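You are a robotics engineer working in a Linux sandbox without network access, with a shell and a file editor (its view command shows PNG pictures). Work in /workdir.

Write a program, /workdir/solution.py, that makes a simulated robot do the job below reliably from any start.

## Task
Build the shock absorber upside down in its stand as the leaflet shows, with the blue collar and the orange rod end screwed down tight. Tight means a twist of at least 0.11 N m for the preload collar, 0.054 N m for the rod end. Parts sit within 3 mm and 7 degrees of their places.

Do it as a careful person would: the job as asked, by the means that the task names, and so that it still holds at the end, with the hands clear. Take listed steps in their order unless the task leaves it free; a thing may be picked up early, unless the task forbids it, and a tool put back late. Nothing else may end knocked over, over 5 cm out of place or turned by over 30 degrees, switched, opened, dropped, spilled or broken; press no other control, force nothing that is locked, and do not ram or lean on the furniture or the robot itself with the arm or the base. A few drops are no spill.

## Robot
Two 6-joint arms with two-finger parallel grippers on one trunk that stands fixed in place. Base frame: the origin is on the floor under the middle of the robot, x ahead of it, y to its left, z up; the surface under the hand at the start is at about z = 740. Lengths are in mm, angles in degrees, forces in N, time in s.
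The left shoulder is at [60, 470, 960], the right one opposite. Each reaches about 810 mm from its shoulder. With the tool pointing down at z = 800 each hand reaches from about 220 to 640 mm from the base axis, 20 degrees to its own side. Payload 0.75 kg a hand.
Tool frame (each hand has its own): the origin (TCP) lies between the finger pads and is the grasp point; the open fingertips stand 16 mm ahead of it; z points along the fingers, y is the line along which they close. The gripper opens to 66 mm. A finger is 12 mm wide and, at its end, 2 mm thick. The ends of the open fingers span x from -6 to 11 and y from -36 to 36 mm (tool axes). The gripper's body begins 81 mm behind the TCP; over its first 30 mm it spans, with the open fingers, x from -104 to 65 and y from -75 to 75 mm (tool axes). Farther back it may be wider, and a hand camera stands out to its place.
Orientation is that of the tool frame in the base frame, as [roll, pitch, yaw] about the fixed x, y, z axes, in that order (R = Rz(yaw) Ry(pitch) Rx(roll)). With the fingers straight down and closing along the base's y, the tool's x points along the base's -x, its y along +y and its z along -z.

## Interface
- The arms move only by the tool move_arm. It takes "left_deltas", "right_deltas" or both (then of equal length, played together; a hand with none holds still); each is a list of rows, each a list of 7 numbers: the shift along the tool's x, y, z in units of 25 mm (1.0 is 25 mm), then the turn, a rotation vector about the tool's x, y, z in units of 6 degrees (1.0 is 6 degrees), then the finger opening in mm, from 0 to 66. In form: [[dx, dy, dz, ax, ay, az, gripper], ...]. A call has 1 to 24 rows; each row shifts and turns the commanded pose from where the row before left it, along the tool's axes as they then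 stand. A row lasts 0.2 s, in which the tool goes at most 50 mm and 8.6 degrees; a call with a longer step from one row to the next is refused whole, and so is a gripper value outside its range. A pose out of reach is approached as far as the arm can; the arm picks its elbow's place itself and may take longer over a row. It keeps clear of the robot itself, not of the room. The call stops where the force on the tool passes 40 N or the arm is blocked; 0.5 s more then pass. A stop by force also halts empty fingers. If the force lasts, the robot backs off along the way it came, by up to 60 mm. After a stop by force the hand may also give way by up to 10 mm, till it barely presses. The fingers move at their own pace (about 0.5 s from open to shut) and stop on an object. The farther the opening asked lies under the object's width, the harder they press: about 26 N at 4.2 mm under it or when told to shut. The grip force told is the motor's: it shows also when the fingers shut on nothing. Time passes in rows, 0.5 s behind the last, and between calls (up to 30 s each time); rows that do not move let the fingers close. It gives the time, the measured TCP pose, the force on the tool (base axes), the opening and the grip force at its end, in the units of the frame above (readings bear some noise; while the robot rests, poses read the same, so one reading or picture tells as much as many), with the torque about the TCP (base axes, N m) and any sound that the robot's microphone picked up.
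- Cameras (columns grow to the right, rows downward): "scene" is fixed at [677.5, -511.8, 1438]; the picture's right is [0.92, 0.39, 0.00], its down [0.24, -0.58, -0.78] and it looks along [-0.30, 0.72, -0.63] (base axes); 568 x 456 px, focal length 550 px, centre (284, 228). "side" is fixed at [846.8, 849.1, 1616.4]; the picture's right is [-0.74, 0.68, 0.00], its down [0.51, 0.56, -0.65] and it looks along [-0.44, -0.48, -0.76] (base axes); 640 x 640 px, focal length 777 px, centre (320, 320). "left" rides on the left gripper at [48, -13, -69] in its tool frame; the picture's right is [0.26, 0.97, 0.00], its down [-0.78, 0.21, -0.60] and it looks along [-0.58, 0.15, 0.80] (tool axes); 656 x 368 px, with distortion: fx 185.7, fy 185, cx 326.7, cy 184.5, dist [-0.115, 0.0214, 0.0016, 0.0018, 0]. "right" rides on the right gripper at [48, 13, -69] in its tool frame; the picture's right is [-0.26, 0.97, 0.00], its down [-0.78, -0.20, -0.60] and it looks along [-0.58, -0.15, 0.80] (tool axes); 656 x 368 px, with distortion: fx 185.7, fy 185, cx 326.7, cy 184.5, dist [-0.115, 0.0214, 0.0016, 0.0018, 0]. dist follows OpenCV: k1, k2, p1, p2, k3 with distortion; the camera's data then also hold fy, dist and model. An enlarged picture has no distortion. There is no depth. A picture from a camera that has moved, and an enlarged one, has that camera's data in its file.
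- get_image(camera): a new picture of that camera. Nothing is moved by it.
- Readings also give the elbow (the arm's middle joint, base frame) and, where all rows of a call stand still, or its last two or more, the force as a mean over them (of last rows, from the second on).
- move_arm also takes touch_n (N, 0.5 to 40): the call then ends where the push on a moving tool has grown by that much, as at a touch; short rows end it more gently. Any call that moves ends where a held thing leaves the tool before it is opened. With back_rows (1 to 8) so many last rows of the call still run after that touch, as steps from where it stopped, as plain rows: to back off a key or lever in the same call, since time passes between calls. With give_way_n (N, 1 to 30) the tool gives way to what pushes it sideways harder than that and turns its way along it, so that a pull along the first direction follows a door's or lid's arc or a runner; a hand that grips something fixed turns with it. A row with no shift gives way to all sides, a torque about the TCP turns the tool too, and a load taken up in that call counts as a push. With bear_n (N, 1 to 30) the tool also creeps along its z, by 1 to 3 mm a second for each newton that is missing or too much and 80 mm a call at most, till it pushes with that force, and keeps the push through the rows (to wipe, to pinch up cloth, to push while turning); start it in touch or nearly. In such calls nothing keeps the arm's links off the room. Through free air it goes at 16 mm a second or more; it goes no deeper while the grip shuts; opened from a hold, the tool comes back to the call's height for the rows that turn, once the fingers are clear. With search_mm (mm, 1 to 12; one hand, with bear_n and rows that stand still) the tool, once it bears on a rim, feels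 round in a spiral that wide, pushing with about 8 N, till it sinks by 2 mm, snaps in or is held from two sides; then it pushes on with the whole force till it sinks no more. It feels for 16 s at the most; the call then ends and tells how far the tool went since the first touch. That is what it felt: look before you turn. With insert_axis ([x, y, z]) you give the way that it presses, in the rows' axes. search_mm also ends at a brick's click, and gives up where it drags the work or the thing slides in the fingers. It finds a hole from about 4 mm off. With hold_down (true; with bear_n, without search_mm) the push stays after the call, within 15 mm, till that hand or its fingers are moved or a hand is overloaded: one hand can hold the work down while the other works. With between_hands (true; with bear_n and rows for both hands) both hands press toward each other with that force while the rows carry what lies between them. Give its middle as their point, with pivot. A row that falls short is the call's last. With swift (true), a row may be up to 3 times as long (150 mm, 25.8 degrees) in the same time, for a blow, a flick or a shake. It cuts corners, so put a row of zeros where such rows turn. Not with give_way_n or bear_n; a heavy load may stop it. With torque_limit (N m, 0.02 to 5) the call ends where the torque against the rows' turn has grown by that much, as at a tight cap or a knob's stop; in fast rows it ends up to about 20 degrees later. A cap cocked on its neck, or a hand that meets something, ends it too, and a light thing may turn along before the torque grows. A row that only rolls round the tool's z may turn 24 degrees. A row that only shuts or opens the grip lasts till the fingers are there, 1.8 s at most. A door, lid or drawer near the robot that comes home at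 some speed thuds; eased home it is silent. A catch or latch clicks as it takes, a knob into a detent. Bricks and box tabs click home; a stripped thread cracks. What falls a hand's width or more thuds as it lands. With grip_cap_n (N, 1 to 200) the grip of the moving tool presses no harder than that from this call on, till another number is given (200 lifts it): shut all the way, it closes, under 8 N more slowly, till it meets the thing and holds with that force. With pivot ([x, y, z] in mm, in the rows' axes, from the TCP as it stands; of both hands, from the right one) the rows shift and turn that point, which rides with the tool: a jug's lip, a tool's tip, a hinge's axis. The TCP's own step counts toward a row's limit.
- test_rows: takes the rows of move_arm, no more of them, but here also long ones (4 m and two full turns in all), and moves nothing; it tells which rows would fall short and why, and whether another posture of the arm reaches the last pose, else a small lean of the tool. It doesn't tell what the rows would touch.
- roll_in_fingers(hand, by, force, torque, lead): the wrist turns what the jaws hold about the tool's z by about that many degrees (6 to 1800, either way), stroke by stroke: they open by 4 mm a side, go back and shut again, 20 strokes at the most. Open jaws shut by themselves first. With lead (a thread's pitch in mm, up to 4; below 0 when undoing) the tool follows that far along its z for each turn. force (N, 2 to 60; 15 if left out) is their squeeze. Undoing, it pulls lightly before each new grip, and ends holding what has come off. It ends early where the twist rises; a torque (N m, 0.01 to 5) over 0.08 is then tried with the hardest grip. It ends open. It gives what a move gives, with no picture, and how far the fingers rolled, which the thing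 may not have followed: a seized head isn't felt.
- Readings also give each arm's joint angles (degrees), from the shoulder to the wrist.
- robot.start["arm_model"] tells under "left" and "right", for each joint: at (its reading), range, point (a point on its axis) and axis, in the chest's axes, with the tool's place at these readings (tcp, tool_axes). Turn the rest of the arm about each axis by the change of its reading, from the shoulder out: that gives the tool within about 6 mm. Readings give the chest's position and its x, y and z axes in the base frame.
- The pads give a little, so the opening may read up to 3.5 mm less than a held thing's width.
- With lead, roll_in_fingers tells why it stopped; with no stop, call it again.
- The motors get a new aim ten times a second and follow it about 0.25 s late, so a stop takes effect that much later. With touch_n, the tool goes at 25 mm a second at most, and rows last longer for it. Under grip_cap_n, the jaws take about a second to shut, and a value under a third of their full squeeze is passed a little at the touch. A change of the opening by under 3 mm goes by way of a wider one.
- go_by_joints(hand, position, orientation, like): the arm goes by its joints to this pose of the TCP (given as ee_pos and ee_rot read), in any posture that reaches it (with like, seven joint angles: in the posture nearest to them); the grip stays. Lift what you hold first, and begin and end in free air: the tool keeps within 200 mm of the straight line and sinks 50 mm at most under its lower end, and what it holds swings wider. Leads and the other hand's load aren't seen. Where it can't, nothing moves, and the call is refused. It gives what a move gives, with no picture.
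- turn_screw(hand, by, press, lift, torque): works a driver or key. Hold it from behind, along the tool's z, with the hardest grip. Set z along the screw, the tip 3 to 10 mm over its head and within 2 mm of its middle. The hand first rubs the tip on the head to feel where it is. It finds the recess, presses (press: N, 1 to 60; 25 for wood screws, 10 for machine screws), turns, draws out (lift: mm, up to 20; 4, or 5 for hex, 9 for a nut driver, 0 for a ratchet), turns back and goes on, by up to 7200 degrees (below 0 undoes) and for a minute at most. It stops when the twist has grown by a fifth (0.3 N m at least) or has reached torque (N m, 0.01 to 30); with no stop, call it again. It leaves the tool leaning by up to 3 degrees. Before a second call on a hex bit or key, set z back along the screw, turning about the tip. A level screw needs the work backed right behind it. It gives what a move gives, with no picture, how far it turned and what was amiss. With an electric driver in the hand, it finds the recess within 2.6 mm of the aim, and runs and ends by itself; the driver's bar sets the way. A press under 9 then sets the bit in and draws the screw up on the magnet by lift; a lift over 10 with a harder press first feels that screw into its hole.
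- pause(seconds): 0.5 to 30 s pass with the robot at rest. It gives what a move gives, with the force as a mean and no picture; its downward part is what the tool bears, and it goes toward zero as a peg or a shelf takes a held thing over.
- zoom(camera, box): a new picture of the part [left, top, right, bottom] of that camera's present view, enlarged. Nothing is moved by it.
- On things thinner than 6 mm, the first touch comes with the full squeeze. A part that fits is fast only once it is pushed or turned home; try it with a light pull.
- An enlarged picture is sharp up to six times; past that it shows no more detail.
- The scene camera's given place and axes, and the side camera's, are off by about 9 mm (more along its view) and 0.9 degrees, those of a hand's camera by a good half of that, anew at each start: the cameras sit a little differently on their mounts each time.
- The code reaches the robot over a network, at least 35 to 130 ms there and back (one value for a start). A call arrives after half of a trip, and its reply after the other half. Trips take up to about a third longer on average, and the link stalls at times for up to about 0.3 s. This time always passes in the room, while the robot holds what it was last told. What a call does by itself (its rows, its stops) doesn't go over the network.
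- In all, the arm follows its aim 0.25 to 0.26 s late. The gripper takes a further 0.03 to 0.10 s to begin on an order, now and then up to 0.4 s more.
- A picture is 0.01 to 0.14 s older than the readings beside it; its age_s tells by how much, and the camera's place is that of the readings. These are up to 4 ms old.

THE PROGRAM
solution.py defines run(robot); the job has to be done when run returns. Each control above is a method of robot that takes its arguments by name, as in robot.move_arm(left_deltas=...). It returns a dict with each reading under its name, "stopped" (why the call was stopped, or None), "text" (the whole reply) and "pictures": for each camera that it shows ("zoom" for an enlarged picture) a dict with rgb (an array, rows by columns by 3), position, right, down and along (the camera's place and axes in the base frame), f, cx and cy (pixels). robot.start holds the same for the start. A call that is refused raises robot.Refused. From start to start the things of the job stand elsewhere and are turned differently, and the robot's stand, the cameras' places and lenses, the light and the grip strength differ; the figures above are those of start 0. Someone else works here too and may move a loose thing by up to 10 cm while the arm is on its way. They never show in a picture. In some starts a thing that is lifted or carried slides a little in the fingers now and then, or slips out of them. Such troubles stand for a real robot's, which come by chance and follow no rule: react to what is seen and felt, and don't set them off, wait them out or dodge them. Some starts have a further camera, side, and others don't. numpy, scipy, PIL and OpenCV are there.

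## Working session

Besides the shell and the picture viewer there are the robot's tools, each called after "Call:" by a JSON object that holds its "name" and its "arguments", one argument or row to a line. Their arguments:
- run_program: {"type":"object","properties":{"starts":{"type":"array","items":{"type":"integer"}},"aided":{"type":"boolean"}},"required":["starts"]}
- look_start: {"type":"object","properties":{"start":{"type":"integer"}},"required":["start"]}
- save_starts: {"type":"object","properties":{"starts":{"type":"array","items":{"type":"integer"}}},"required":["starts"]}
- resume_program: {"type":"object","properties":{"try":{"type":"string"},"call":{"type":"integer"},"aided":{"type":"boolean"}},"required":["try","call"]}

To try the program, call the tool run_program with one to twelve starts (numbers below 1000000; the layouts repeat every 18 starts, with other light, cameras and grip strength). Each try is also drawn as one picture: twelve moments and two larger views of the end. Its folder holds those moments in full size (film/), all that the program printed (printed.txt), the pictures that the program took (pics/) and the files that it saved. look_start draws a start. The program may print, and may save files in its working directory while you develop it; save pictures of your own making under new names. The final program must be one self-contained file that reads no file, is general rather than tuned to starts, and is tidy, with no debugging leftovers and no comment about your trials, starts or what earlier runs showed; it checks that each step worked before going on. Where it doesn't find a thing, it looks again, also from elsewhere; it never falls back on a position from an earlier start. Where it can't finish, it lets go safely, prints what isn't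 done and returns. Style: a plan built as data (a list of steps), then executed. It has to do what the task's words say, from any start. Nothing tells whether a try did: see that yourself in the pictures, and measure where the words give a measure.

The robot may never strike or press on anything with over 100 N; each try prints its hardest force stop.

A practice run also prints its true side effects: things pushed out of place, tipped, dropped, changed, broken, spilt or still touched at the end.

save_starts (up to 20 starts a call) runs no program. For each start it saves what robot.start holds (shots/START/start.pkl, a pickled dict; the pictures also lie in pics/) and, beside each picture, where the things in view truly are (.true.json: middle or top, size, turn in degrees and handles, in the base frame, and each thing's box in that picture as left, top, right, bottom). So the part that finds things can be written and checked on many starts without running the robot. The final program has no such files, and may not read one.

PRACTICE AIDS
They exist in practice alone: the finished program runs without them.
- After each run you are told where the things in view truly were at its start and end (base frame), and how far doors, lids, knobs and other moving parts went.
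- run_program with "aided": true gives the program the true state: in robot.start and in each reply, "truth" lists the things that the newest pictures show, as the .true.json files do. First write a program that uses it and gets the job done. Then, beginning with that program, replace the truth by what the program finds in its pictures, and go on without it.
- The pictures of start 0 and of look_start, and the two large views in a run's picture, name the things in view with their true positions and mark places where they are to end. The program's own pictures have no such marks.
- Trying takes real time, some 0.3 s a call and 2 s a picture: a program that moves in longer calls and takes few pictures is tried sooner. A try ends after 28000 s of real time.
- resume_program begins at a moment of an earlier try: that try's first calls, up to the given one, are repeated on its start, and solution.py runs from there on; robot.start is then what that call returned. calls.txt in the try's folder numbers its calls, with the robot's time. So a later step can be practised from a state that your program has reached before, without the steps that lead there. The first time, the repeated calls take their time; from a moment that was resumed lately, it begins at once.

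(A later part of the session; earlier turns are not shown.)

Call:
{"name": "run_program", "arguments": {
  "starts": [135,136,138,139,140,141,142,143,144,145,146,147],
  "aided": false
}}

```text
start 135: the program ran to its end; ended at 1172 s after 749 calls; force stops 0; side effects: none; picture: runs/031_start135/film.png
truly, at the start (base frame, mm): shock stand middle [502.0, 119.0, 755.0], turned 50.0 degrees; shock body middle [533.0, 1.0, 804.0], turned -93.0 degrees; bump stop middle [444.0, -51.0, 751.0], turned -149.0 degrees; coil spring middle [367.0, -3.0, 772.0], turned 68.0 degrees; spring seat middle [547.0, -181.0, 746.0], turned 172.0 degrees; preload collar middle [478.0, -154.0, 744.0], turned 76.0 degrees; rod end middle [517.0, -80.0, 759.0], turned -102.0 degrees; shock parts holder middle [499.0, -48.0, 751.0], turned -93.0 degrees; spare hood middle [661.0, 151.0, 744.0], turned -77.0 degrees; lamp board jig middle [635.0, -10.0, 749.0], turned -90.0 degrees; leaflet middle [449.0, 505.0, 873.0], turned -96.0 degrees; spare tailgate middle [643.0, 314.0, 745.0], turned -101.0 degrees; throttle lever middle [640.0, -121.0, 796.0], slid to -0.0 (shut -22.0, open 22.0)
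truly, at the end (base frame, mm): shock stand middle [500.0, 125.0, 755.0], turned 53.0 degrees; shock body middle [500.0, 125.0, 813.0], turned -130.0 degrees; bump stop middle [500.0, 125.0, 832.0], turned -108.0 degrees; coil spring middle [500.0, 125.0, 821.0], turned 94.0 degrees; spring seat middle [500.0, 124.0, 855.0], turned 142.0 degrees; preload collar middle [500.0, 125.0, 785.0], turned -55.0 degrees; rod end middle [500.0, 125.0, 875.0], turned 50.0 degrees; leaflet middle [449.0, 505.0, 873.0], turned -96.0 degrees; left tow shackle middle [422.0, -560.0, 827.0], turned to 0.0 degrees (shut 0.0, open 100.0); right tow shackle middle [478.0, -560.0, 827.0], turned to 0.0 degrees (shut 0.0, open 100.0); temperature dial middle [512.0, -502.0, 816.0], turned to 0.0 degrees (shut 0.0, open 240.0); soldering station switch middle [494.0, -454.0, 762.0], turned to -12.0 degrees (shut -12.0, open 12.0); sandpaper sheet middle [433.0, -496.0, 741.0], its own corners [[456.0, -444.0, 740.0], [377.0, -486.0, 740.0], [410.0, -548.0, 740.0], [489.0, -506.0, 740.0]], 100% lying open; left front truck wheel middle [354.0, -656.0, 793.0], turned to 0.0 degrees (shut 0.0, open 360.0); soldering station middle [617.0, -499.0, 794.0], turned -90.0 degrees
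truly, parts that move: throttle lever slides from -22 (shut) to 22 (open) mm: -0 at the start, -0 to -0 on the way, -0 at the end; left tow shackle turns from 0 (shut) to 100 (open) degrees: 0 at the start, 0 to 0 on the way, 0 at the end; temperature dial turns from 0 (shut) to 240 (open) degrees: 0 at the start, 0 to 0 on the way, 0 at the end; soldering station switch turns from -12 (shut) to 12 (open) degrees: -12 at the start, -12 to -12 on the way, -12 at the end; right tow shackle turns from 0 (shut) to 100 (open) degrees: 0 at the start, 0 to 0 on the way, 0 at the end; left front truck wheel turns from 0 (shut) to 360 (open) degrees: 0 at the start, 0 to 0 on the way, 0 at the end; steering wheel turns from -35 (shut) to 35 (open) degrees: -0 at the start, -0 to -0 on the way, -0 at the end; transmitter power switch turns from -12 (shut) to 12 (open) degrees: -12 at the start, -12 to -12 on the way, -12 at the end
The shock absorber is built.

start 136: the program ran to its end; ended at 923 s after 635 calls; force stops 0; side effects: none; picture: runs/031_start136/film.png
truly, at the start (base frame, mm): shock stand middle [425.0, 242.0, 755.0], turned -173.0 degrees; shock body middle [463.0, 95.0, 804.0], turned -90.0 degrees; bump stop middle [506.0, -76.0, 745.0], turned 117.0 degrees; coil spring middle [519.0, 133.0, 772.0], turned -18.0 degrees; spring seat middle [334.0, 169.0, 746.0], turned 67.0 degrees; preload collar middle [450.0, 146.0, 748.0], turned 65.0 degrees; rod end middle [366.0, -24.0, 753.0], turned -77.0 degrees; shock parts holder middle [431.0, 45.0, 751.0], turned -90.0 degrees; leaflet middle [393.0, 585.0, 873.0], turned -89.0 degrees; throttle lever middle [590.0, -21.0, 796.0], slid to -0.0 (shut -22.0, open 22.0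); transmitter power switch middle [578.0, -58.0, 780.0], turned to -12.0 degrees (shut -12.0, open 12.0); spare tailgate middle [593.0, 414.0, 745.0], turned -101.0 degrees; steering wheel middle [596.0, -105.0, 789.0], turned to -0.0 degrees (shut -35.0, open 35.0); spare hood middle [611.0, 250.0, 744.0], turned -77.0 degrees; transmitter battery middle [613.0, -55.0, 786.0], turned -86.0 degrees; radio transmitter middle [607.0, -64.0, 788.0], turned -86.0 degrees
truly, at the end (base frame, mm): shock stand middle [423.0, 243.0, 755.0], turned -176.0 degrees; shock body middle [423.0, 243.0, 813.0], turned 0.0 degrees; bump stop middle [423.0, 243.0, 832.0], turned 116.0 degrees; coil spring middle [423.0, 243.0, 821.0], turned -6.0 degrees; spring seat middle [423.0, 243.0, 855.0], turned 56.0 degrees; preload collar middle [423.0, 243.0, 785.0], turned 107.0 degrees; rod end middle [423.0, 243.0, 875.0], turned 2.0 degrees; left tow shackle middle [372.0, -460.0, 827.0], turned to 0.0 degrees (shut 0.0, open 100.0); right tow shackle middle [428.0, -460.0, 827.0], turned to 0.0 degrees (shut 0.0, open 100.0); temperature dial middle [462.0, -402.0, 816.0], turned to 0.0 degrees (shut 0.0, open 240.0); left front truck wheel middle [304.0, -556.0, 793.0], turned to 0.0 degrees (shut 0.0, open 360.0); leaflet middle [393.0, 585.0, 873.0], turned -89.0 degrees; sandpaper sheet middle [383.0, -396.0, 741.0], its own corners [[406.0, -344.0, 740.0], [327.0, -386.0, 740.0], [360.0, -448.0, 740.0], [439.0, -406.0, 740.0]], 100% lying open; soldering station middle [567.0, -400.0, 794.0], turned -90.0 degrees; right front truck wheel middle [496.0, -556.0, 793.0], turned to 0.0 degrees (shut 0.0, open 360.0); model truck middle [400.0, -709.0, 834.0], turned -90.0 degrees
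truly, parts that move: throttle lever slides from -22 (shut) to 22 (open) mm: -0 at the start, -0 to -0 on the way, -0 at the end; transmitter power switch turns from -12 (shut) to 12 (open) degrees: -12 at the start, -12 to -12 on the way, -12 at the end; steering wheel turns from -35 (shut) to 35 (open) degrees: -0 at the start, -0 to -0 on the way, -0 at the end; temperature dial turns from 0 (shut) to 240 (open) degrees: 0 at the start, 0 to 0 on the way, 0 at the end; left tow shackle turns from 0 (shut) to 100 (open) degrees: 0 at the start, 0 to 0 on the way, 0 at the end; right tow shackle turns from 0 (shut) to 100 (open) degrees: 0 at the start, 0 to 0 on the way, 0 at the end; left steering knuckle turns from -14 (shut) to 14 (open) degrees: 0 at the start, 0 to 0 on the way, 0 at the end; left front truck wheel turns from 0 (shut) to 360 (open) degrees: 0 at the start, 0 to 0 on the way, 0 at the end
The shock absorber is built.

start 138: the program ran to its end; ended at 878 s after 655 calls; force stops 0; side effects: none; picture: runs/031_start138/film.png
truly, at the start (base frame, mm): shock stand middle [455.0, 183.0, 755.0], turned -172.0 degrees; shock body middle [478.0, 29.0, 804.0], turned -91.0 degrees; bump stop middle [333.0, 49.0, 745.0], turned -152.0 degrees; coil spring middle [314.0, -24.0, 772.0], turned -140.0 degrees; spring seat middle [389.0, -69.0, 752.0], turned -27.0 degrees; preload collar middle [362.0, 112.0, 744.0], turned -65.0 degrees; rod end middle [508.0, 90.0, 753.0], turned 162.0 degrees; shock parts holder middle [446.0, -20.0, 751.0], turned -91.0 degrees; throttle lever middle [590.0, -71.0, 796.0], slid to -0.0 (shut -22.0, open 22.0); transmitter power switch middle [578.0, -108.0, 780.0], turned to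 -12.0 degrees (shut -12.0, open 12.0); spare hood middle [611.0, 201.0, 744.0], turned -77.0 degrees; spare tailgate middle [593.0, 364.0, 745.0], turned -101.0 degrees; steering wheel middle [596.0, -155.0, 789.0], turned to -0.0 degrees (shut -35.0, open 35.0); transmitter battery middle [613.0, -105.0, 786.0], turned -86.0 degrees; leaflet middle [392.0, 552.0, 873.0], turned -88.0 degrees; radio transmitter middle [607.0, -114.0, 788.0], turned -86.0 degrees
truly, at the end (base frame, mm): shock stand middle [451.0, 188.0, 755.0], turned -178.0 degrees; shock body middle [451.0, 188.0, 813.0], turned 179.0 degrees; bump stop middle [451.0, 189.0, 832.0], turned -107.0 degrees; coil spring middle [451.0, 189.0, 821.0], turned -120.0 degrees; spring seat middle [451.0, 188.0, 855.0], turned -25.0 degrees; preload collar middle [451.0, 188.0, 785.0], turned -73.0 degrees; rod end middle [451.0, 188.0, 875.0], turned -180.0 degrees; leaflet middle [392.0, 552.0, 873.0], turned -88.0 degrees; temperature dial middle [462.0, -452.0, 816.0], turned to 0.0 degrees (shut 0.0, open 240.0); sandpaper sheet middle [383.0, -446.0, 741.0], its own corners [[406.0, -394.0, 740.0], [327.0, -436.0, 740.0], [360.0, -498.0, 740.0], [439.0, -456.0, 740.0]], 100% lying open; left front truck wheel middle [304.0, -606.0, 793.0], turned to 0.0 degrees (shut 0.0, open 360.0); soldering station middle [567.0, -449.0, 794.0], turned -90.0 degrees; right front truck wheel middle [496.0, -606.0, 793.0], turned to 0.0 degrees (shut 0.0, open 360.0); iron cord middle [534.0, -325.0, 748.0]
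truly, parts that move: throttle lever slides from -22 (shut) to 22 (open) mm: -0 at the start, -0 to -0 on the way, -0 at the end; transmitter power switch turns from -12 (shut) to 12 (open) degrees: -12 at the start, -12 to -12 on the way, -12 at the end; steering wheel turns from -35 (shut) to 35 (open) degrees: -0 at the start, -0 to -0 on the way, -0 at the end; temperature dial turns from 0 (shut) to 240 (open) degrees: 0 at the start, 0 to 0 on the way, 0 at the end; left tow shackle turns from 0 (shut) to 100 (open) degrees: 0 at the start, 0 to 0 on the way, 0 at the end; right tow shackle turns from 0 (shut) to 100 (open) degrees: 0 at the start, 0 to 0 on the way, 0 at the end; left steering knuckle turns from -14 (shut) to 14 (open) degrees: 0 at the start, 0 to 0 on the way, 0 at the end; left front truck wheel turns from 0 (shut) to 360 (open) degrees: 0 at the start, 0 to 0 on the way, 0 at the end
The shock absorber is built.

start 139: the program ran to its end; ended at 2932 s after 2097 calls; force stops 0; side effects: none; picture: runs/031_start139/film.png
truly, at the start (base frame, mm): shock stand middle [465.0, 11.0, 755.0], turned 103.0 degrees; shock body middle [473.0, -102.0, 804.0], turned -90.0 degrees; bump stop middle [449.0, -313.0, 745.0], turned 44.0 degrees; coil spring middle [378.0, 60.0, 772.0], turned -139.0 degrees; spring seat middle [500.0, -318.0, 746.0], turned -4.0 degrees; preload collar middle [322.0, -131.0, 744.0], turned -127.0 degrees; rod end middle [331.0, 1.0, 753.0], turned 168.0 degrees; throttle lever middle [590.0, -221.0, 796.0], slid to -0.0 (shut -22.0, open 22.0); transmitter power switch middle [578.0, -258.0, 780.0], turned to -12.0 degrees (shut -12.0, open 12.0); steering wheel middle [596.0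, -305.0, 789.0], turned to -0.0 degrees (shut -35.0, open 35.0); transmitter battery middle [613.0, -255.0, 786.0], turned -86.0 degrees; shock parts holder middle [440.0, -152.0, 751.0], turned -90.0 degrees; radio transmitter middle [607.0, -264.0, 788.0], turned -86.0 degrees; soldering iron middle [652.0, -415.0, 788.0], turned -90.0 degrees; iron cord middle [534.0, -475.0, 748.0]; spare hood middle [611.0, 50.0, 744.0], turned -77.0 degrees
truly, at the end (base frame, mm): shock stand middle [457.0, 29.0, 755.0], turned 95.0 degrees; shock body middle [457.0, 30.0, 813.0], turned -86.0 degrees; bump stop middle [456.0, 30.0, 832.0], turned -90.0 degrees; coil spring middle [457.0, 29.0, 821.0], turned -155.0 degrees; spring seat middle [457.0, 29.0, 855.0], turned -111.0 degrees; preload collar middle [457.0, 30.0, 785.0], turned -97.0 degrees; rod end middle [313.0, 58.0, 753.0], turned 121.0 degrees; leaflet middle [400.0, 423.0, 873.0], turned -86.0 degrees; temperature dial middle [462.0, -602.0, 816.0], turned to 0.0 degrees (shut 0.0, open 240.0); left tow shackle middle [372.0, -660.0, 827.0], turned to 0.0 degrees (shut 0.0, open 100.0); soldering station switch middle [444.0, -554.0, 762.0], turned to -12.0 degrees (shut -12.0, open 12.0); soldering station middle [567.0, -600.0, 794.0], turned -90.0 degrees; sandpaper sheet middle [383.0, -596.0, 741.0], its own corners [[406.0, -544.0, 740.0], [327.0, -586.0, 740.0], [360.0, -648.0, 740.0], [439.0, -606.0, 740.0]], 100% lying open; iron cord middle [534.0, -475.0, 748.0]; steering wheel middle [596.0, -305.0, 789.0], turned to -0.0 degrees (shut -35.0, open 35.0); transmitter power switch middle [578.0, -258.0, 780.0], turned to -12.0 degrees (shut -12.0, open 12.0)
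truly, parts that move: throttle lever slides from -22 (shut) to 22 (open) mm: -0 at the start, -0 to -0 on the way, -0 at the end; transmitter power switch turns from -12 (shut) to 12 (open) degrees: -12 at the start, -12 to -12 on the way, -12 at the end; steering wheel turns from -35 (shut) to 35 (open) degrees: -0 at the start, -0 to -0 on the way, -0 at the end; temperature dial turns from 0 (shut) to 240 (open) degrees: 0 at the start, 0 to 0 on the way, 0 at the end; left tow shackle turns from 0 (shut) to 100 (open) degrees: 0 at the start, 0 to 0 on the way, 0 at the end; soldering station switch turns from -12 (shut) to 12 (open) degrees: -12 at the start, -12 to -12 on the way, -12 at the end; right tow shackle turns from 0 (shut) to 100 (open) degrees: 0 at the start, 0 to 0 on the way, 0 at the end
put the rod end on: the rod end is still not in its place
put the rod end on: the rod end is still not in its place
put the rod end on: the rod end is still not in its place
put the rod end on: the rod end is still not in its place
put the rod end on: the rod end is still not in its place
put the rod end on: the rod end is still not in its place
Not done: put the rod end on; screw the rod end tight; look the finished shock over; take the hands clear

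start 140: the program ran to its end; ended at 1173 s after 767 calls; force stops 0; side effects: none; picture: runs/031_start140/film.png
truly, at the start (base frame, mm): shock stand middle [341.0, 84.0, 755.0], turned -82.0 degrees; shock body middle [403.0, -114.0, 804.0], turned -94.0 degrees; bump stop middle [263.0, 14.0, 745.0], turned 31.0 degrees; coil spring middle [412.0, -330.0, 772.0], turned -99.0 degrees; spring seat middle [350.0, -57.0, 746.0], turned -142.0 degrees; preload collar middle [251.0, -195.0, 744.0], turned -1.0 degrees; rod end middle [450.0, -20.0, 753.0], turned 143.0 degrees; leaflet middle [366.0, 366.0, 873.0], turned -91.0 degrees; shock parts holder middle [367.0, -162.0, 751.0], turned -94.0 degrees; spare tailgate middle [543.0, 214.0, 745.0], turned -101.0 degrees; throttle lever middle [540.0, -221.0, 796.0], slid to -0.0 (shut -22.0, open 22.0); spare hood middle [561.0, 50.0, 744.0], turned -77.0 degrees; transmitter power switch middle [528.0, -258.0, 780.0], turned to -12.0 degrees (shut -12.0, open 12.0); lamp board jig middle [535.0, -110.0, 749.0], turned -90.0 degrees; transmitter battery middle [563.0, -255.0, 786.0], turned -86.0 degrees; steering wheel middle [546.0, -305.0, 789.0], turned to -0.0 degrees (shut -35.0, open 35.0)
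truly, at the end (base frame, mm): shock stand middle [348.0, 43.0, 755.0], turned -88.0 degrees; shock body middle [348.0, 43.0, 813.0], turned 88.0 degrees; bump stop middle [348.0, 43.0, 832.0], turned -1.0 degrees; coil spring middle [349.0, 43.0, 821.0], turned -102.0 degrees; spring seat middle [348.0, 43.0, 855.0], turned -157.0 degrees; preload collar middle [348.0, 43.0, 785.0], turned -77.0 degrees; rod end middle [348.0, 43.0, 875.0], turned -180.0 degrees; leaflet middle [366.0, 366.0, 873.0], turned -91.0 degrees; temperature dial middle [412.0, -602.0, 816.0], turned to 0.0 degrees (shut 0.0, open 240.0); left tow shackle middle [322.0, -660.0, 827.0], turned to 0.0 degrees (shut 0.0, open 100.0); soldering station switch middle [394.0, -554.0, 762.0], turned to -12.0 degrees (shut -12.0, open 12.0); right tow shackle middle [378.0, -660.0, 827.0], turned to 0.0 degrees (shut 0.0, open 100.0); soldering station middle [517.0, -600.0, 794.0], turned -90.0 degrees; steering wheel middle [546.0, -305.0, 789.0], turned to -0.0 degrees (shut -35.0, open 35.0); iron cord middle [484.0, -475.0, 748.0]; sandpaper sheet middle [333.0, -596.0, 741.0], its own corners [[356.0, -544.0, 740.0], [277.0, -586.0, 740.0], [310.0, -648.0, 740.0], [389.0, -606.0, 740.0]], 100% lying open
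truly, parts that move: throttle lever slides from -22 (shut) to 22 (open) mm: -0 at the start, -0 to -0 on the way, -0 at the end; transmitter power switch turns from -12 (shut) to 12 (open) degrees: -12 at the start, -12 to -12 on the way, -12 at the end; steering wheel turns from -35 (shut) to 35 (open) degrees: -0 at the start, -0 to -0 on the way, -0 at the end; temperature dial turns from 0 (shut) to 240 (open) degrees: 0 at the start, 0 to 0 on the way, 0 at the end; soldering station switch turns from -12 (shut) to 12 (open) degrees: -12 at the start, -12 to -12 on the way, -12 at the end; left tow shackle turns from 0 (shut) to 100 (open) degrees: 0 at the start, 0 to 0 on the way, 0 at the end; right tow shackle turns from 0 (shut) to 100 (open) degrees: 0 at the start, 0 to 0 on the way, 0 at the end
The shock absorber is built.

start 141: the program ran to its end; ended at 1012 s after 670 calls; force stops 0; side effects: none; picture: runs/031_start141/film.png
truly, at the start (base frame, mm): shock stand middle [413.0, 109.0, 755.0], turned 108.0 degrees; shock body middle [477.0, -79.0, 804.0], turned -87.0 degrees; bump stop middle [318.0, -102.0, 745.0], turned -12.0 degrees; coil spring middle [519.0, 1.0, 772.0], turned 133.0 degrees; spring seat middle [343.0, -189.0, 746.0], turned 42.0 degrees; preload collar middle [302.0, -8.0, 744.0], turned 153.0 degrees; rod end middle [370.0, -2.0, 753.0], turned -114.0 degrees; shock parts holder middle [448.0, -131.0, 751.0], turned -87.0 degrees; spare hood middle [611.0, 101.0, 744.0], turned -77.0 degrees; lamp board jig middle [585.0, -60.0, 749.0], turned -90.0 degrees; spare tailgate middle [593.0, 264.0, 745.0], turned -101.0 degrees; throttle lever middle [590.0, -171.0, 796.0], slid to -0.0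 (shut -22.0, open 22.0); print support scrap middle [658.0, -32.0, 747.0], turned -60.0 degrees; print support scrap middle [690.0, -11.0, 745.0], turned -90.0 degrees; lamp lead middle [650.0, -97.0, 744.0]
truly, at the end (base frame, mm): shock stand middle [418.0, 106.0, 755.0], turned 101.0 degrees; shock body middle [418.0, 106.0, 813.0], turned -82.0 degrees; bump stop middle [418.0, 106.0, 832.0], turned -17.0 degrees; coil spring middle [418.0, 106.0, 821.0], turned 124.0 degrees; spring seat middle [418.0, 106.0, 855.0], turned 97.0 degrees; preload collar middle [418.0, 106.0, 785.0], turned 74.0 degrees; rod end middle [418.0, 106.0, 875.0], turned -2.0 degrees; leaflet middle [386.0, 517.0, 873.0], turned -92.0 degrees; left tow shackle middle [372.0, -610.0, 827.0], turned to 0.0 degrees (shut 0.0, open 100.0); temperature dial middle [462.0, -552.0, 816.0], turned to 0.0 degrees (shut 0.0, open 240.0); right tow shackle middle [428.0, -610.0, 827.0], turned to 0.0 degrees (shut 0.0, open 100.0); soldering station switch middle [444.0, -504.0, 762.0], turned to -12.0 degrees (shut -12.0, open 12.0); sandpaper sheet middle [383.0, -546.0, 741.0], its own corners [[406.0, -494.0, 740.0], [327.0, -536.0, 740.0], [360.0, -598.0, 740.0], [439.0, -556.0, 740.0]], 100% lying open; soldering station middle [567.0, -549.0, 794.0], turned -90.0 degrees; tie rod middle [388.0, -673.0, 806.0], slid to 0.0 (shut -8.0, open 8.0); iron cord middle [534.0, -425.0, 748.0]
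truly, parts that move: throttle lever slides from -22 (shut) to 22 (open) mm: -0 at the start, -0 to -0 on the way, -0 at the end; steering wheel turns from -35 (shut) to 35 (open) degrees: -0 at the start, -0 to -0 on the way, -0 at the end; temperature dial turns from 0 (shut) to 240 (open) degrees: 0 at the start, 0 to 0 on the way, 0 at the end; soldering station switch turns from -12 (shut) to 12 (open) degrees: -12 at the start, -12 to -12 on the way, -12 at the end; left tow shackle turns from 0 (shut) to 100 (open) degrees: 0 at the start, 0 to 0 on the way, 0 at the end; right tow shackle turns from 0 (shut) to 100 (open) degrees: 0 at the start, 0 to 0 on the way, 0 at the end; tie rod slides from -8 (shut) to 8 (open) mm: 0 at the start, 0 to 0 on the way, 0 at the end; transmitter power switch turns from -12 (shut) to 12 (open) degrees: -12 at the start, -12 to -12 on the way, -12 at the end
The shock absorber is built.

start 142: the program ran to its end; ended at 1153 s after 765 calls; force stops 0; side effects: none; picture: runs/031_start142/film.png
truly, at the start (base frame, mm): shock stand middle [381.0, 127.0, 755.0], turned 166.0 degrees; shock body middle [471.0, 0.0, 804.0], turned -86.0 degrees; bump stop middle [362.0, -57.0, 745.0], turned -129.0 degrees; coil spring middle [494.0, -101.0, 778.0], turned 42.0 degrees; spring seat middle [475.0, -198.0, 746.0], turned 152.0 degrees; preload collar middle [491.0, -285.0, 744.0], turned 36.0 degrees; rod end middle [335.0, -170.0, 753.0], turned -102.0 degrees; shock parts holder middle [443.0, -52.0, 751.0], turned -86.0 degrees; throttle lever middle [590.0, -121.0, 796.0], slid to -0.0 (shut -22.0, open 22.0); transmitter power switch middle [578.0, -158.0, 780.0], turned to -12.0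 degrees (shut -12.0, open 12.0); steering wheel middle [596.0, -205.0, 789.0], turned to -0.0 degrees (shut -35.0, open 35.0); transmitter battery middle [613.0, -155.0, 786.0], turned -86.0 degrees; radio transmitter middle [607.0, -164.0, 788.0], turned -86.0 degrees; lamp board jig middle [585.0, -10.0, 749.0], turned -90.0 degrees; spare hood middle [611.0, 150.0, 744.0], turned -77.0 degrees; iron cord middle [534.0, -375.0, 748.0]
truly, at the end (base frame, mm): shock stand middle [385.0, 126.0, 755.0], turned 158.0 degrees; shock body middle [385.0, 126.0, 813.0], turned -26.0 degrees; bump stop middle [385.0, 126.0, 832.0], turned -135.0 degrees; coil spring middle [385.0, 127.0, 821.0], turned 89.0 degrees; spring seat middle [385.0, 127.0, 855.0], turned 180.0 degrees; preload collar middle [385.0, 126.0, 785.0], turned 13.0 degrees; rod end middle [385.0, 126.0, 875.0], turned -9.0 degrees; leaflet middle [386.0, 475.0, 873.0], turned -92.0 degrees; left tow shackle middle [372.0, -560.0, 827.0], turned to 0.0 degrees (shut 0.0, open 100.0); temperature dial middle [462.0, -502.0, 816.0], turned to 0.0 degrees (shut 0.0, open 240.0); right tow shackle middle [428.0, -560.0, 827.0], turned to 0.0 degrees (shut 0.0, open 100.0); soldering station switch middle [444.0, -454.0, 762.0], turned to -12.0 degrees (shut -12.0, open 12.0); sandpaper sheet middle [383.0, -496.0, 741.0], its own corners [[406.0, -444.0, 740.0], [327.0, -486.0, 740.0], [360.0, -548.0, 740.0], [439.0, -506.0, 740.0]], 100% lying open; tie rod middle [388.0, -623.0, 806.0], slid to 0.0 (shut -8.0, open 8.0); soldering station middle [567.0, -500.0, 794.0], turned -90.0 degrees; left steering knuckle middle [330.0, -653.0, 795.0], turned to 0.0 degrees (shut -14.0, open 14.0)
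truly, parts that move: throttle lever slides from -22 (shut) to 22 (open) mm: -0 at the start, -0 to -0 on the way, -0 at the end; transmitter power switch turns from -12 (shut) to 12 (open) degrees: -12 at the start, -12 to -12 on the way, -12 at the end; steering wheel turns from -35 (shut) to 35 (open) degrees: -0 at the start, -0 to -0 on the way, -0 at the end; soldering station switch turns from -12 (shut) to 12 (open) degrees: -12 at the start, -12 to -12 on the way, -12 at the end; temperature dial turns from 0 (shut) to 240 (open) degrees: 0 at the start, 0 to 0 on the way, 0 at the end; left tow shackle turns from 0 (shut) to 100 (open) degrees: 0 at the start, 0 to 0 on the way, 0 at the end; right tow shackle turns from 0 (shut) to 100 (open) degrees: 0 at the start, 0 to 0 on the way, 0 at the end; tie rod slides from -8 (shut) to 8 (open) mm: 0 at the start, 0 to 0 on the way, 0 at the end
The shock absorber is built.

start 143: the program ran to its end; ended at 997 s after 675 calls; force stops 0; side effects: none; picture: runs/031_start143/film.png
truly, at the start (base frame, mm): shock stand middle [346.0, 226.0, 755.0], turned -167.0 degrees; shock body middle [366.0, -10.0, 804.0], turned -83.0 degrees; bump stop middle [239.0, 42.0, 745.0], turned 61.0 degrees; coil spring middle [270.0, -205.0, 772.0], turned -144.0 degrees; spring seat middle [323.0, 75.0, 746.0], turned 89.0 degrees; preload collar middle [232.0, -50.0, 744.0], turned -9.0 degrees; rod end middle [398.0, 93.0, 753.0], turned -134.0 degrees; leaflet middle [286.0, 510.0, 873.0], turned -91.0 degrees; roof hatch middle [493.0, 463.0, 744.0], turned -73.0 degrees; spare tailgate middle [493.0, 314.0, 745.0], turned -101.0 degrees; shock parts holder middle [341.0, -64.0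, 751.0], turned -83.0 degrees; nylon mount block middle [478.0, 572.0, 753.0], turned -109.0 degrees; paint cup middle [600.0, 455.0, 771.0], turned -90.0 degrees; throttle lever middle [490.0, -121.0, 796.0], slid to -0.0 (shut -22.0, open 22.0); mixing cup middle [600.0, 545.0, 771.0], turned -90.0 degrees; transmitter power switch middle [478.0, -158.0, 780.0], turned to -12.0 degrees (shut -12.0, open 12.0)
truly, at the end (base frame, mm): shock stand middle [367.0, 200.0, 755.0], turned -175.0 degrees; shock body middle [367.0, 200.0, 813.0], turned 2.0 degrees; bump stop middle [367.0, 200.0, 832.0], turned 20.0 degrees; coil spring middle [366.0, 200.0, 821.0], turned -15.0 degrees; spring seat middle [367.0, 200.0, 855.0], turned 89.0 degrees; preload collar middle [367.0, 200.0, 785.0], turned 107.0 degrees; rod end middle [367.0, 200.0, 875.0], turned -28.0 degrees; leaflet middle [286.0, 510.0, 873.0], turned -91.0 degrees; temperature dial middle [362.0, -502.0, 816.0], turned to 0.0 degrees (shut 0.0, open 240.0); left tow shackle middle [272.0, -560.0, 827.0], turned to 0.0 degrees (shut 0.0, open 100.0); right tow shackle middle [328.0, -560.0, 827.0], turned to 0.0 degrees (shut 0.0, open 100.0); soldering station middle [467.0, -499.0, 794.0], turned -90.0 degrees; sandpaper sheet middle [283.0, -496.0, 741.0], its own corners [[306.0, -444.0, 740.0], [227.0, -486.0, 740.0], [260.0, -548.0, 740.0], [339.0, -506.0, 740.0]], 100% lying open; iron cord middle [434.0, -375.0, 748.0]; soldering iron middle [552.0, -315.0, 788.0], turned -90.0 degrees; steering wheel middle [496.0, -205.0, 789.0], turned to -0.0 degrees (shut -35.0, open 35.0)
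truly, parts that move: throttle lever slides from -22 (shut) to 22 (open) mm: -0 at the start, -0 to -0 on the way, -0 at the end; transmitter power switch turns from -12 (shut) to 12 (open) degrees: -12 at the start, -12 to -12 on the way, -12 at the end; steering wheel turns from -35 (shut) to 35 (open) degrees: -0 at the start, -0 to -0 on the way, -0 at the end; temperature dial turns from 0 (shut) to 240 (open) degrees: 0 at the start, 0 to 0 on the way, 0 at the end; right tow shackle turns from 0 (shut) to 100 (open) degrees: 0 at the start, 0 to 0 on the way, 0 at the end; left tow shackle turns from 0 (shut) to 100 (open) degrees: 0 at the start, 0 to 0 on the way, 0 at the end
The shock absorber is built.

start 144: the program ran to its end; ended at 1069 s after 708 calls; force stops 0; side effects: none; picture: runs/031_start144/film.png
truly, at the start (base frame, mm): shock stand middle [352.0, 237.0, 755.0], turned 163.0 degrees; shock body middle [413.0, 45.0, 804.0], turned -90.0 degrees; bump stop middle [320.0, -178.0, 745.0], turned -29.0 degrees; coil spring middle [398.0, 115.0, 772.0], turned -135.0 degrees; spring seat middle [316.0, 12.0, 749.0], turned -116.0 degrees; preload collar middle [299.0, 150.0, 744.0], turned 94.0 degrees; rod end middle [458.0, -77.0, 753.0], turned 86.0 degrees; spare hood middle [561.0, 200.0, 744.0], turned -77.0 degrees; shock parts holder middle [381.0, -5.0, 751.0], turned -90.0 degrees; throttle lever middle [540.0, -71.0, 796.0], slid to -0.0 (shut -22.0, open 22.0); spare tailgate middle [543.0, 364.0, 745.0], turned -101.0 degrees; transmitter power switch middle [528.0, -108.0, 780.0], turned to -12.0 degrees (shut -12.0, open 12.0); steering wheel middle [546.0, -155.0, 789.0], turned to -0.0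 degrees (shut -35.0, open 35.0); transmitter battery middle [563.0, -105.0, 786.0], turned -86.0 degrees; radio transmitter middle [557.0, -114.0, 788.0], turned -86.0 degrees; sponge middle [670.0, 290.0, 756.0]
truly, at the end (base frame, mm): shock stand middle [347.0, 247.0, 755.0], turned 147.0 degrees; shock body middle [347.0, 247.0, 813.0], turned -36.0 degrees; coil spring middle [347.0, 247.0, 821.0], turned -139.0 degrees; spring seat middle [347.0, 247.0, 855.0], turned 172.0 degrees; preload collar middle [347.0, 247.0, 785.0], turned 102.0 degrees; rod end middle [347.0, 247.0, 875.0], turned 174.0 degrees; temperature dial middle [412.0, -452.0, 816.0], turned to 0.0 degrees (shut 0.0, open 240.0); tie rod middle [338.0, -573.0, 806.0], slid to 0.0 (shut -8.0, open 8.0); soldering station middle [517.0, -450.0, 794.0], turned -90.0 degrees; leaflet middle [343.0, 601.0, 873.0], turned -89.0 degrees; sandpaper sheet middle [333.0, -446.0, 741.0], its own corners [[356.0, -394.0, 740.0], [277.0, -436.0, 740.0], [310.0, -498.0, 740.0], [389.0, -456.0, 740.0]], 100% lying open; left front truck wheel middle [254.0, -606.0, 793.0], turned to 0.0 degrees (shut 0.0, open 360.0); iron cord middle [484.0, -325.0, 748.0]; right front truck wheel middle [446.0, -606.0, 793.0], turned to 0.0 degrees (shut 0.0, open 360.0); spare tailgate middle [543.0, 364.0, 745.0], turned -101.0 degrees; soldering iron middle [602.0, -265.0, 788.0], turned -90.0 degrees
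truly, parts that move: throttle lever slides from -22 (shut) to 22 (open) mm: -0 at the start, -0 to -0 on the way, -0 at the end; transmitter power switch turns from -12 (shut) to 12 (open) degrees: -12 at the start, -12 to -12 on the way, -12 at the end; steering wheel turns from -35 (shut) to 35 (open) degrees: -0 at the start, -0 to -0 on the way, -0 at the end; temperature dial turns from 0 (shut) to 240 (open) degrees: 0 at the start, 0 to 0 on the way, 0 at the end; right tow shackle turns from 0 (shut) to 100 (open) degrees: 0 at the start, 0 to 0 on the way, 0 at the end; left tow shackle turns from 0 (shut) to 100 (open) degrees: 0 at the start, 0 to 0 on the way, 0 at the end; tie rod slides from -8 (shut) to 8 (open) mm: 0 at the start, 0 to 0 on the way, 0 at the end; left steering knuckle turns from -14 (shut) to 14 (open) degrees: 0 at the start, 0 to 0 on the way, 0 at the end
The shock absorber is built.

start 145: the program ran to its end; ended at 1195 s after 779 calls; force stops 0; side effects: none; picture: runs/031_start145/film.png
truly, at the start (base frame, mm): shock stand middle [459.0, 65.0, 755.0], turned 167.0 degrees; shock body middle [491.0, -60.0, 804.0], turned -93.0 degrees; bump stop middle [413.0, 170.0, 745.0], turned -108.0 degrees; coil spring middle [371.0, -17.0, 753.0], turned -98.0 degrees; spring seat middle [342.0, -277.0, 746.0], turned 93.0 degrees; preload collar middle [326.0, 4.0, 744.0], turned 166.0 degrees; rod end middle [430.0, -110.0, 759.0], turned -109.0 degrees; shock parts holder middle [456.0, -108.0, 751.0], turned -93.0 degrees; throttle lever middle [590.0, -171.0, 796.0], slid to -0.0 (shut -22.0, open 22.0); transmitter power switch middle [578.0, -208.0, 780.0], turned to -12.0 degrees (shut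 -12.0, open 12.0); steering wheel middle [596.0, -255.0, 789.0], turned to -0.0 degrees (shut -35.0, open 35.0); transmitter battery middle [613.0, -205.0, 786.0], turned -86.0 degrees; radio transmitter middle [607.0, -214.0, 788.0], turned -86.0 degrees; lamp board jig middle [585.0, -60.0, 749.0], turned -90.0 degrees; spare hood middle [611.0, 100.0, 744.0], turned -77.0 degrees; soldering iron middle [652.0, -365.0, 788.0], turned -90.0 degrees
truly, at the end (base frame, mm): shock stand middle [463.0, 62.0, 755.0], turned 164.0 degrees; shock body middle [463.0, 62.0, 813.0], turned -20.0 degrees; bump stop middle [464.0, 62.0, 832.0], turned 154.0 degrees; coil spring middle [463.0, 62.0, 821.0], turned -126.0 degrees; spring seat middle [463.0, 62.0, 855.0], turned 54.0 degrees; preload collar middle [463.0, 62.0, 785.0], turned -177.0 degrees; rod end middle [463.0, 62.0, 875.0], turned 59.0 degrees; leaflet middle [421.0, 516.0, 873.0], turned -89.0 degrees; left tow shackle middle [372.0, -610.0, 827.0], turned to 0.0 degrees (shut 0.0, open 100.0); temperature dial middle [462.0, -552.0, 816.0], turned to 0.0 degrees (shut 0.0, open 240.0); sandpaper sheet middle [383.0, -546.0, 741.0], its own corners [[406.0, -494.0, 740.0], [327.0, -536.0, 740.0], [360.0, -598.0, 740.0], [439.0, -556.0, 740.0]], 100% lying open; soldering station middle [567.0, -550.0, 794.0], turned -90.0 degrees; iron cord middle [534.0, -425.0, 748.0]; left front truck wheel middle [304.0, -706.0, 793.0], turned to 0.0 degrees (shut 0.0, open 360.0); steering wheel middle [596.0, -255.0, 789.0], turned to -0.0 degrees (shut -35.0, open 35.0); soldering iron middle [652.0, -365.0, 788.0], turned -90.0 degrees
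truly, parts that move: throttle lever slides from -22 (shut) to 22 (open) mm: -0 at the start, -0 to -0 on the way, -0 at the end; transmitter power switch turns from -12 (shut) to 12 (open) degrees: -12 at the start, -12 to -12 on the way, -12 at the end; steering wheel turns from -35 (shut) to 35 (open) degrees: -0 at the start, -0 to -0 on the way, -0 at the end; temperature dial turns from 0 (shut) to 240 (open) degrees: 0 at the start, 0 to 0 on the way, 0 at the end; left tow shackle turns from 0 (shut) to 100 (open) degrees: 0 at the start, 0 to 0 on the way, 0 at the end; right tow shackle turns from 0 (shut) to 100 (open) degrees: 0 at the start, 0 to 0 on the way, 0 at the end; left front truck wheel turns from 0 (shut) to 360 (open) degrees: 0 at the start, 0 to 0 on the way, 0 at the end
The shock absorber is built.

start 146: the program ran to its end; ended at 1190 s after 751 calls; force stops 0; side effects: none; picture: runs/031_start146/film.png
truly, at the start (base frame, mm): shock stand middle [482.0, 187.0, 755.0], turned -66.0 degrees; shock body middle [512.0, 31.0, 804.0], turned -94.0 degrees; bump stop middle [449.0, -140.0, 745.0], turned 140.0 degrees; coil spring middle [370.0, 1.0, 772.0], turned -21.0 degrees; spring seat middle [519.0, -194.0, 746.0], turned 39.0 degrees; preload collar middle [534.0, -58.0, 750.0], turned -67.0 degrees; rod end middle [384.0, -66.0, 753.0], turned 83.0 degrees; shock parts holder middle [476.0, -16.0, 751.0], turned -94.0 degrees; transmitter power switch middle [628.0, -158.0, 780.0], turned to -12.0 degrees (shut -12.0, open 12.0); steering wheel middle [646.0, -205.0, 789.0], turned to -0.0 degrees (shut -35.0, open 35.0); throttle lever middle [640.0, -121.0, 796.0], slid to -0.0 (shut -22.0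, open 22.0); transmitter battery middle [663.0, -155.0, 786.0], turned -86.0 degrees; soldering station switch middle [494.0, -454.0, 762.0], turned to -12.0 degrees (shut -12.0, open 12.0); radio transmitter middle [657.0, -164.0, 788.0], turned -86.0 degrees; temperature dial middle [512.0, -502.0, 816.0], turned to 0.0 degrees (shut 0.0, open 240.0); iron cord middle [584.0, -375.0, 748.0]
truly, at the end (base frame, mm): shock stand middle [486.0, 186.0, 755.0], turned -72.0 degrees; shock body middle [486.0, 186.0, 813.0], turned -75.0 degrees; bump stop middle [485.0, 186.0, 832.0], turned -59.0 degrees; coil spring middle [486.0, 186.0, 821.0], turned 30.0 degrees; spring seat middle [486.0, 186.0, 855.0], turned 29.0 degrees; preload collar middle [486.0, 186.0, 785.0], turned 30.0 degrees; rod end middle [486.0, 186.0, 875.0], turned 168.0 degrees; leaflet middle [442.0, 505.0, 873.0], turned -90.0 degrees; left tow shackle middle [422.0, -560.0, 827.0], turned to 0.0 degrees (shut 0.0, open 100.0); right tow shackle middle [478.0, -560.0, 827.0], turned to 0.0 degrees (shut 0.0, open 100.0); temperature dial middle [512.0, -502.0, 816.0], turned to 0.0 degrees (shut 0.0, open 240.0); soldering station switch middle [494.0, -454.0, 762.0], turned to -12.0 degrees (shut -12.0, open 12.0); sandpaper sheet middle [433.0, -496.0, 741.0], its own corners [[456.0, -444.0, 740.0], [377.0, -486.0, 740.0], [410.0, -548.0, 740.0], [489.0, -506.0, 740.0]], 100% lying open; tie rod middle [438.0, -623.0, 806.0], slid to 0.0 (shut -8.0, open 8.0); left front truck wheel middle [354.0, -656.0, 793.0], turned to 0.0 degrees (shut 0.0, open 360.0); left steering knuckle middle [380.0, -653.0, 795.0], turned to 0.0 degrees (shut -14.0, open 14.0)
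truly, parts that move: transmitter power switch turns from -12 (shut) to 12 (open) degrees: -12 at the start, -12 to -12 on the way, -12 at the end; steering wheel turns from -35 (shut) to 35 (open) degrees: -0 at the start, -0 to -0 on the way, -0 at the end; throttle lever slides from -22 (shut) to 22 (open) mm: -0 at the start, -0 to -0 on the way, -0 at the end; soldering station switch turns from -12 (shut) to 12 (open) degrees: -12 at the start, -12 to -12 on the way, -12 at the end; temperature dial turns from 0 (shut) to 240 (open) degrees: 0 at the start, 0 to 0 on the way, 0 at the end; left tow shackle turns from 0 (shut) to 100 (open) degrees: 0 at the start, 0 to 0 on the way, 0 at the end; right tow shackle turns from 0 (shut) to 100 (open) degrees: 0 at the start, 0 to 0 on the way, 0 at the end; tie rod slides from -8 (shut) to 8 (open) mm: 0 at the start, 0 to 0 on the way, 0 at the end
The shock absorber is built.

start 147: the program ran to its end; ended at 1413 s after 971 calls; force stops 0; side effects: none; picture: runs/031_start147/film.png
truly, at the start (base frame, mm): shock stand middle [375.0, 116.0, 755.0], turned 62.0 degrees; shock body middle [389.0, -75.0, 804.0], turned -80.0 degrees; bump stop middle [462.0, -5.0, 745.0], turned 61.0 degrees; coil spring middle [388.0, 14.0, 772.0], turned 71.0 degrees; spring seat middle [469.0, -85.0, 746.0], turned 104.0 degrees; preload collar middle [312.0, -206.0, 748.0], turned 169.0 degrees; rod end middle [252.0, 12.0, 753.0], turned 57.0 degrees; shock parts holder middle [366.0, -130.0, 751.0], turned -80.0 degrees; leaflet middle [360.0, 445.0, 873.0], turned -89.0 degrees; throttle lever middle [540.0, -221.0, 796.0], slid to -0.0 (shut -22.0, open 22.0); lamp board jig middle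 [535.0, -110.0, 749.0], turned -90.0 degrees; spare tailgate middle [543.0, 214.0, 745.0], turned -101.0 degrees; transmitter power switch middle [528.0, -258.0, 780.0], turned to -12.0 degrees (shut -12.0, open 12.0); roof hatch middle [543.0, 363.0, 744.0], turned -73.0 degrees; transmitter battery middle [563.0, -255.0, 786.0], turned -86.0 degrees; spare hood middle [561.0, 51.0, 744.0], turned -77.0 degrees
truly, at the end (base frame, mm): shock stand middle [379.0, 113.0, 755.0], turned 60.0 degrees; shock body middle [379.0, 113.0, 813.0], turned 56.0 degrees; bump stop middle [379.0, 113.0, 832.0], turned -159.0 degrees; coil spring middle [380.0, 114.0, 821.0], turned 47.0 degrees; spring seat middle [380.0, 113.0, 855.0], turned 114.0 degrees; preload collar middle [379.0, 113.0, 785.0], turned -166.0 degrees; rod end middle [379.0, 113.0, 875.0], turned 179.0 degrees; leaflet middle [360.0, 445.0, 873.0], turned -89.0 degrees; temperature dial middle [412.0, -602.0, 816.0], turned to 0.0 degrees (shut 0.0, open 240.0); left tow shackle middle [322.0, -660.0, 827.0], turned to 0.0 degrees (shut 0.0, open 100.0); right tow shackle middle [378.0, -660.0, 827.0], turned to 0.0 degrees (shut 0.0, open 100.0); soldering station middle [517.0, -599.0, 794.0], turned -90.0 degrees; steering wheel middle [546.0, -305.0, 789.0], turned to -0.0 degrees (shut -35.0, open 35.0); iron cord middle [484.0, -475.0, 748.0]; sandpaper sheet middle [333.0, -596.0, 741.0], its own corners [[356.0, -544.0, 740.0], [277.0, -586.0, 740.0], [310.0, -648.0, 740.0], [389.0, -606.0, 740.0]], 100% lying open; transmitter power switch middle [528.0, -258.0, 780.0], turned to -12.0 degrees (shut -12.0, open 12.0)
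truly, parts that move: throttle lever slides from -22 (shut) to 22 (open) mm: -0 at the start, -0 to -0 on the way, -0 at the end; transmitter power switch turns from -12 (shut) to 12 (open) degrees: -12 at the start, -12 to -12 on the way, -12 at the end; steering wheel turns from -35 (shut) to 35 (open) degrees: -0 at the start, -0 to -0 on the way, -0 at the end; temperature dial turns from 0 (shut) to 240 (open) degrees: 0 at the start, 0 to 0 on the way, 0 at the end; left tow shackle turns from 0 (shut) to 100 (open) degrees: 0 at the start, 0 to 0 on the way, 0 at the end; right tow shackle turns from 0 (shut) to 100 (open) degrees: 0 at the start, 0 to 0 on the way, 0 at the end
put the rod end on: the rod end is still not in its place
The shock absorber is built.
```

```bash
cd /workdir; ls runs/031_start139 runs/031_start139/pics | head -30; ls runs/031_start139/pics | wc -l; sed -n 600,680p runs/031_start139/calls.txt | cut -c1-220
```

```text
runs/031_start139:
calls.txt
film
film.png
pics
printed.txt
solution.py

runs/031_start139/pics:
000_left.json
000_left.png
000_right.json
000_right.png
000_scene.json
000_scene.png
000_side.json
000_side.png
008_zoom.json
008_zoom.png
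010_zoom.json
010_zoom.png
012_zoom.json
012_zoom.png
013_zoom.json
013_zoom.png
014_zoom.json
014_zoom.png
015_zoom.json
015_zoom.png
018_zoom.json
1012
600 1004.8 s move_arm
601 1006.8 s move_arm
602 1009.2 s move_arm
603 1009.3 s zoom
604 1013.5 s move_arm
605 1015.1 s move_arm
606 1015.1 s zoom
607 1016.8 s move_arm
608 1018.4 s move_arm
609 1019.6 s move_arm
610 1020.8 s move_arm
611 1022.0 s move_arm
612 1023.4 s move_arm
613 1024.8 s move_arm
614 1026.2 s move_arm
615 1026.2 s zoom
616 1027.3 s move_arm
617 1027.4 s zoom
618 1029.2 s move_arm
619 1029.3 s zoom
620 1030.9 s move_arm
621 1031.0 s zoom
622 1032.7 s move_arm
623 1034.1 s move_arm
624 1035.5 s move_arm
625 1036.9 s move_arm
626 1038.3 s move_arm
627 1039.1 s move_arm
628 1040.0 s move_arm
629 1042.0 s move_arm
630 1044.4 s move_arm
631 1044.5 s zoom
632 1048.5 s move_arm
633 1050.1 s move_arm
634 1050.1 s zoom
635 1052.0 s move_arm
636 1053.4 s move_arm
637 1054.8 s move_arm
638 1056.2 s move_arm
639 1057.8 s move_arm
640 1059.2 s move_arm
641 1060.7 s move_arm
642 1061.9 s move_arm
643 1063.1 s move_arm
644 1064.3 s move_arm
645 1065.7 s move_arm
646 1067.0 s move_arm
647 1067.1 s zoom
648 1068.2 s move_arm
649 1068.3 s zoom
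650 1070.2 s move_arm
651 1070.2 s zoom
652 1071.9 s move_arm
653 1071.9 s zoom
654 1073.6 s move_arm
655 1075.0 s move_arm
656 1076.4 s move_arm
657 1077.8 s move_arm
658 1079.2 s move_arm
659 1080.0 s move_arm
660 1081.0 s move_arm
661 1083.0 s move_arm
662 1085.5 s move_arm
663 1085.5 s zoom
664 1089.7 s move_arm
665 1091.3 s move_arm
666 1091.3 s zoom
667 1093.2 s move_arm
668 1094.6 s move_arm
669 1095.8 s move_arm
670 1097.0 s move_arm
671 1098.2 s move_arm
672 1099.6 s move_arm
673 1101.0 s move_arm
674 1101.0 s zoom
675 1102.1 s move_arm
676 1102.2 s zoom
677 1104.0 s move_arm
678 1104.1 s zoom
679 1105.7 s move_arm
680 1105.8 s zoom
```

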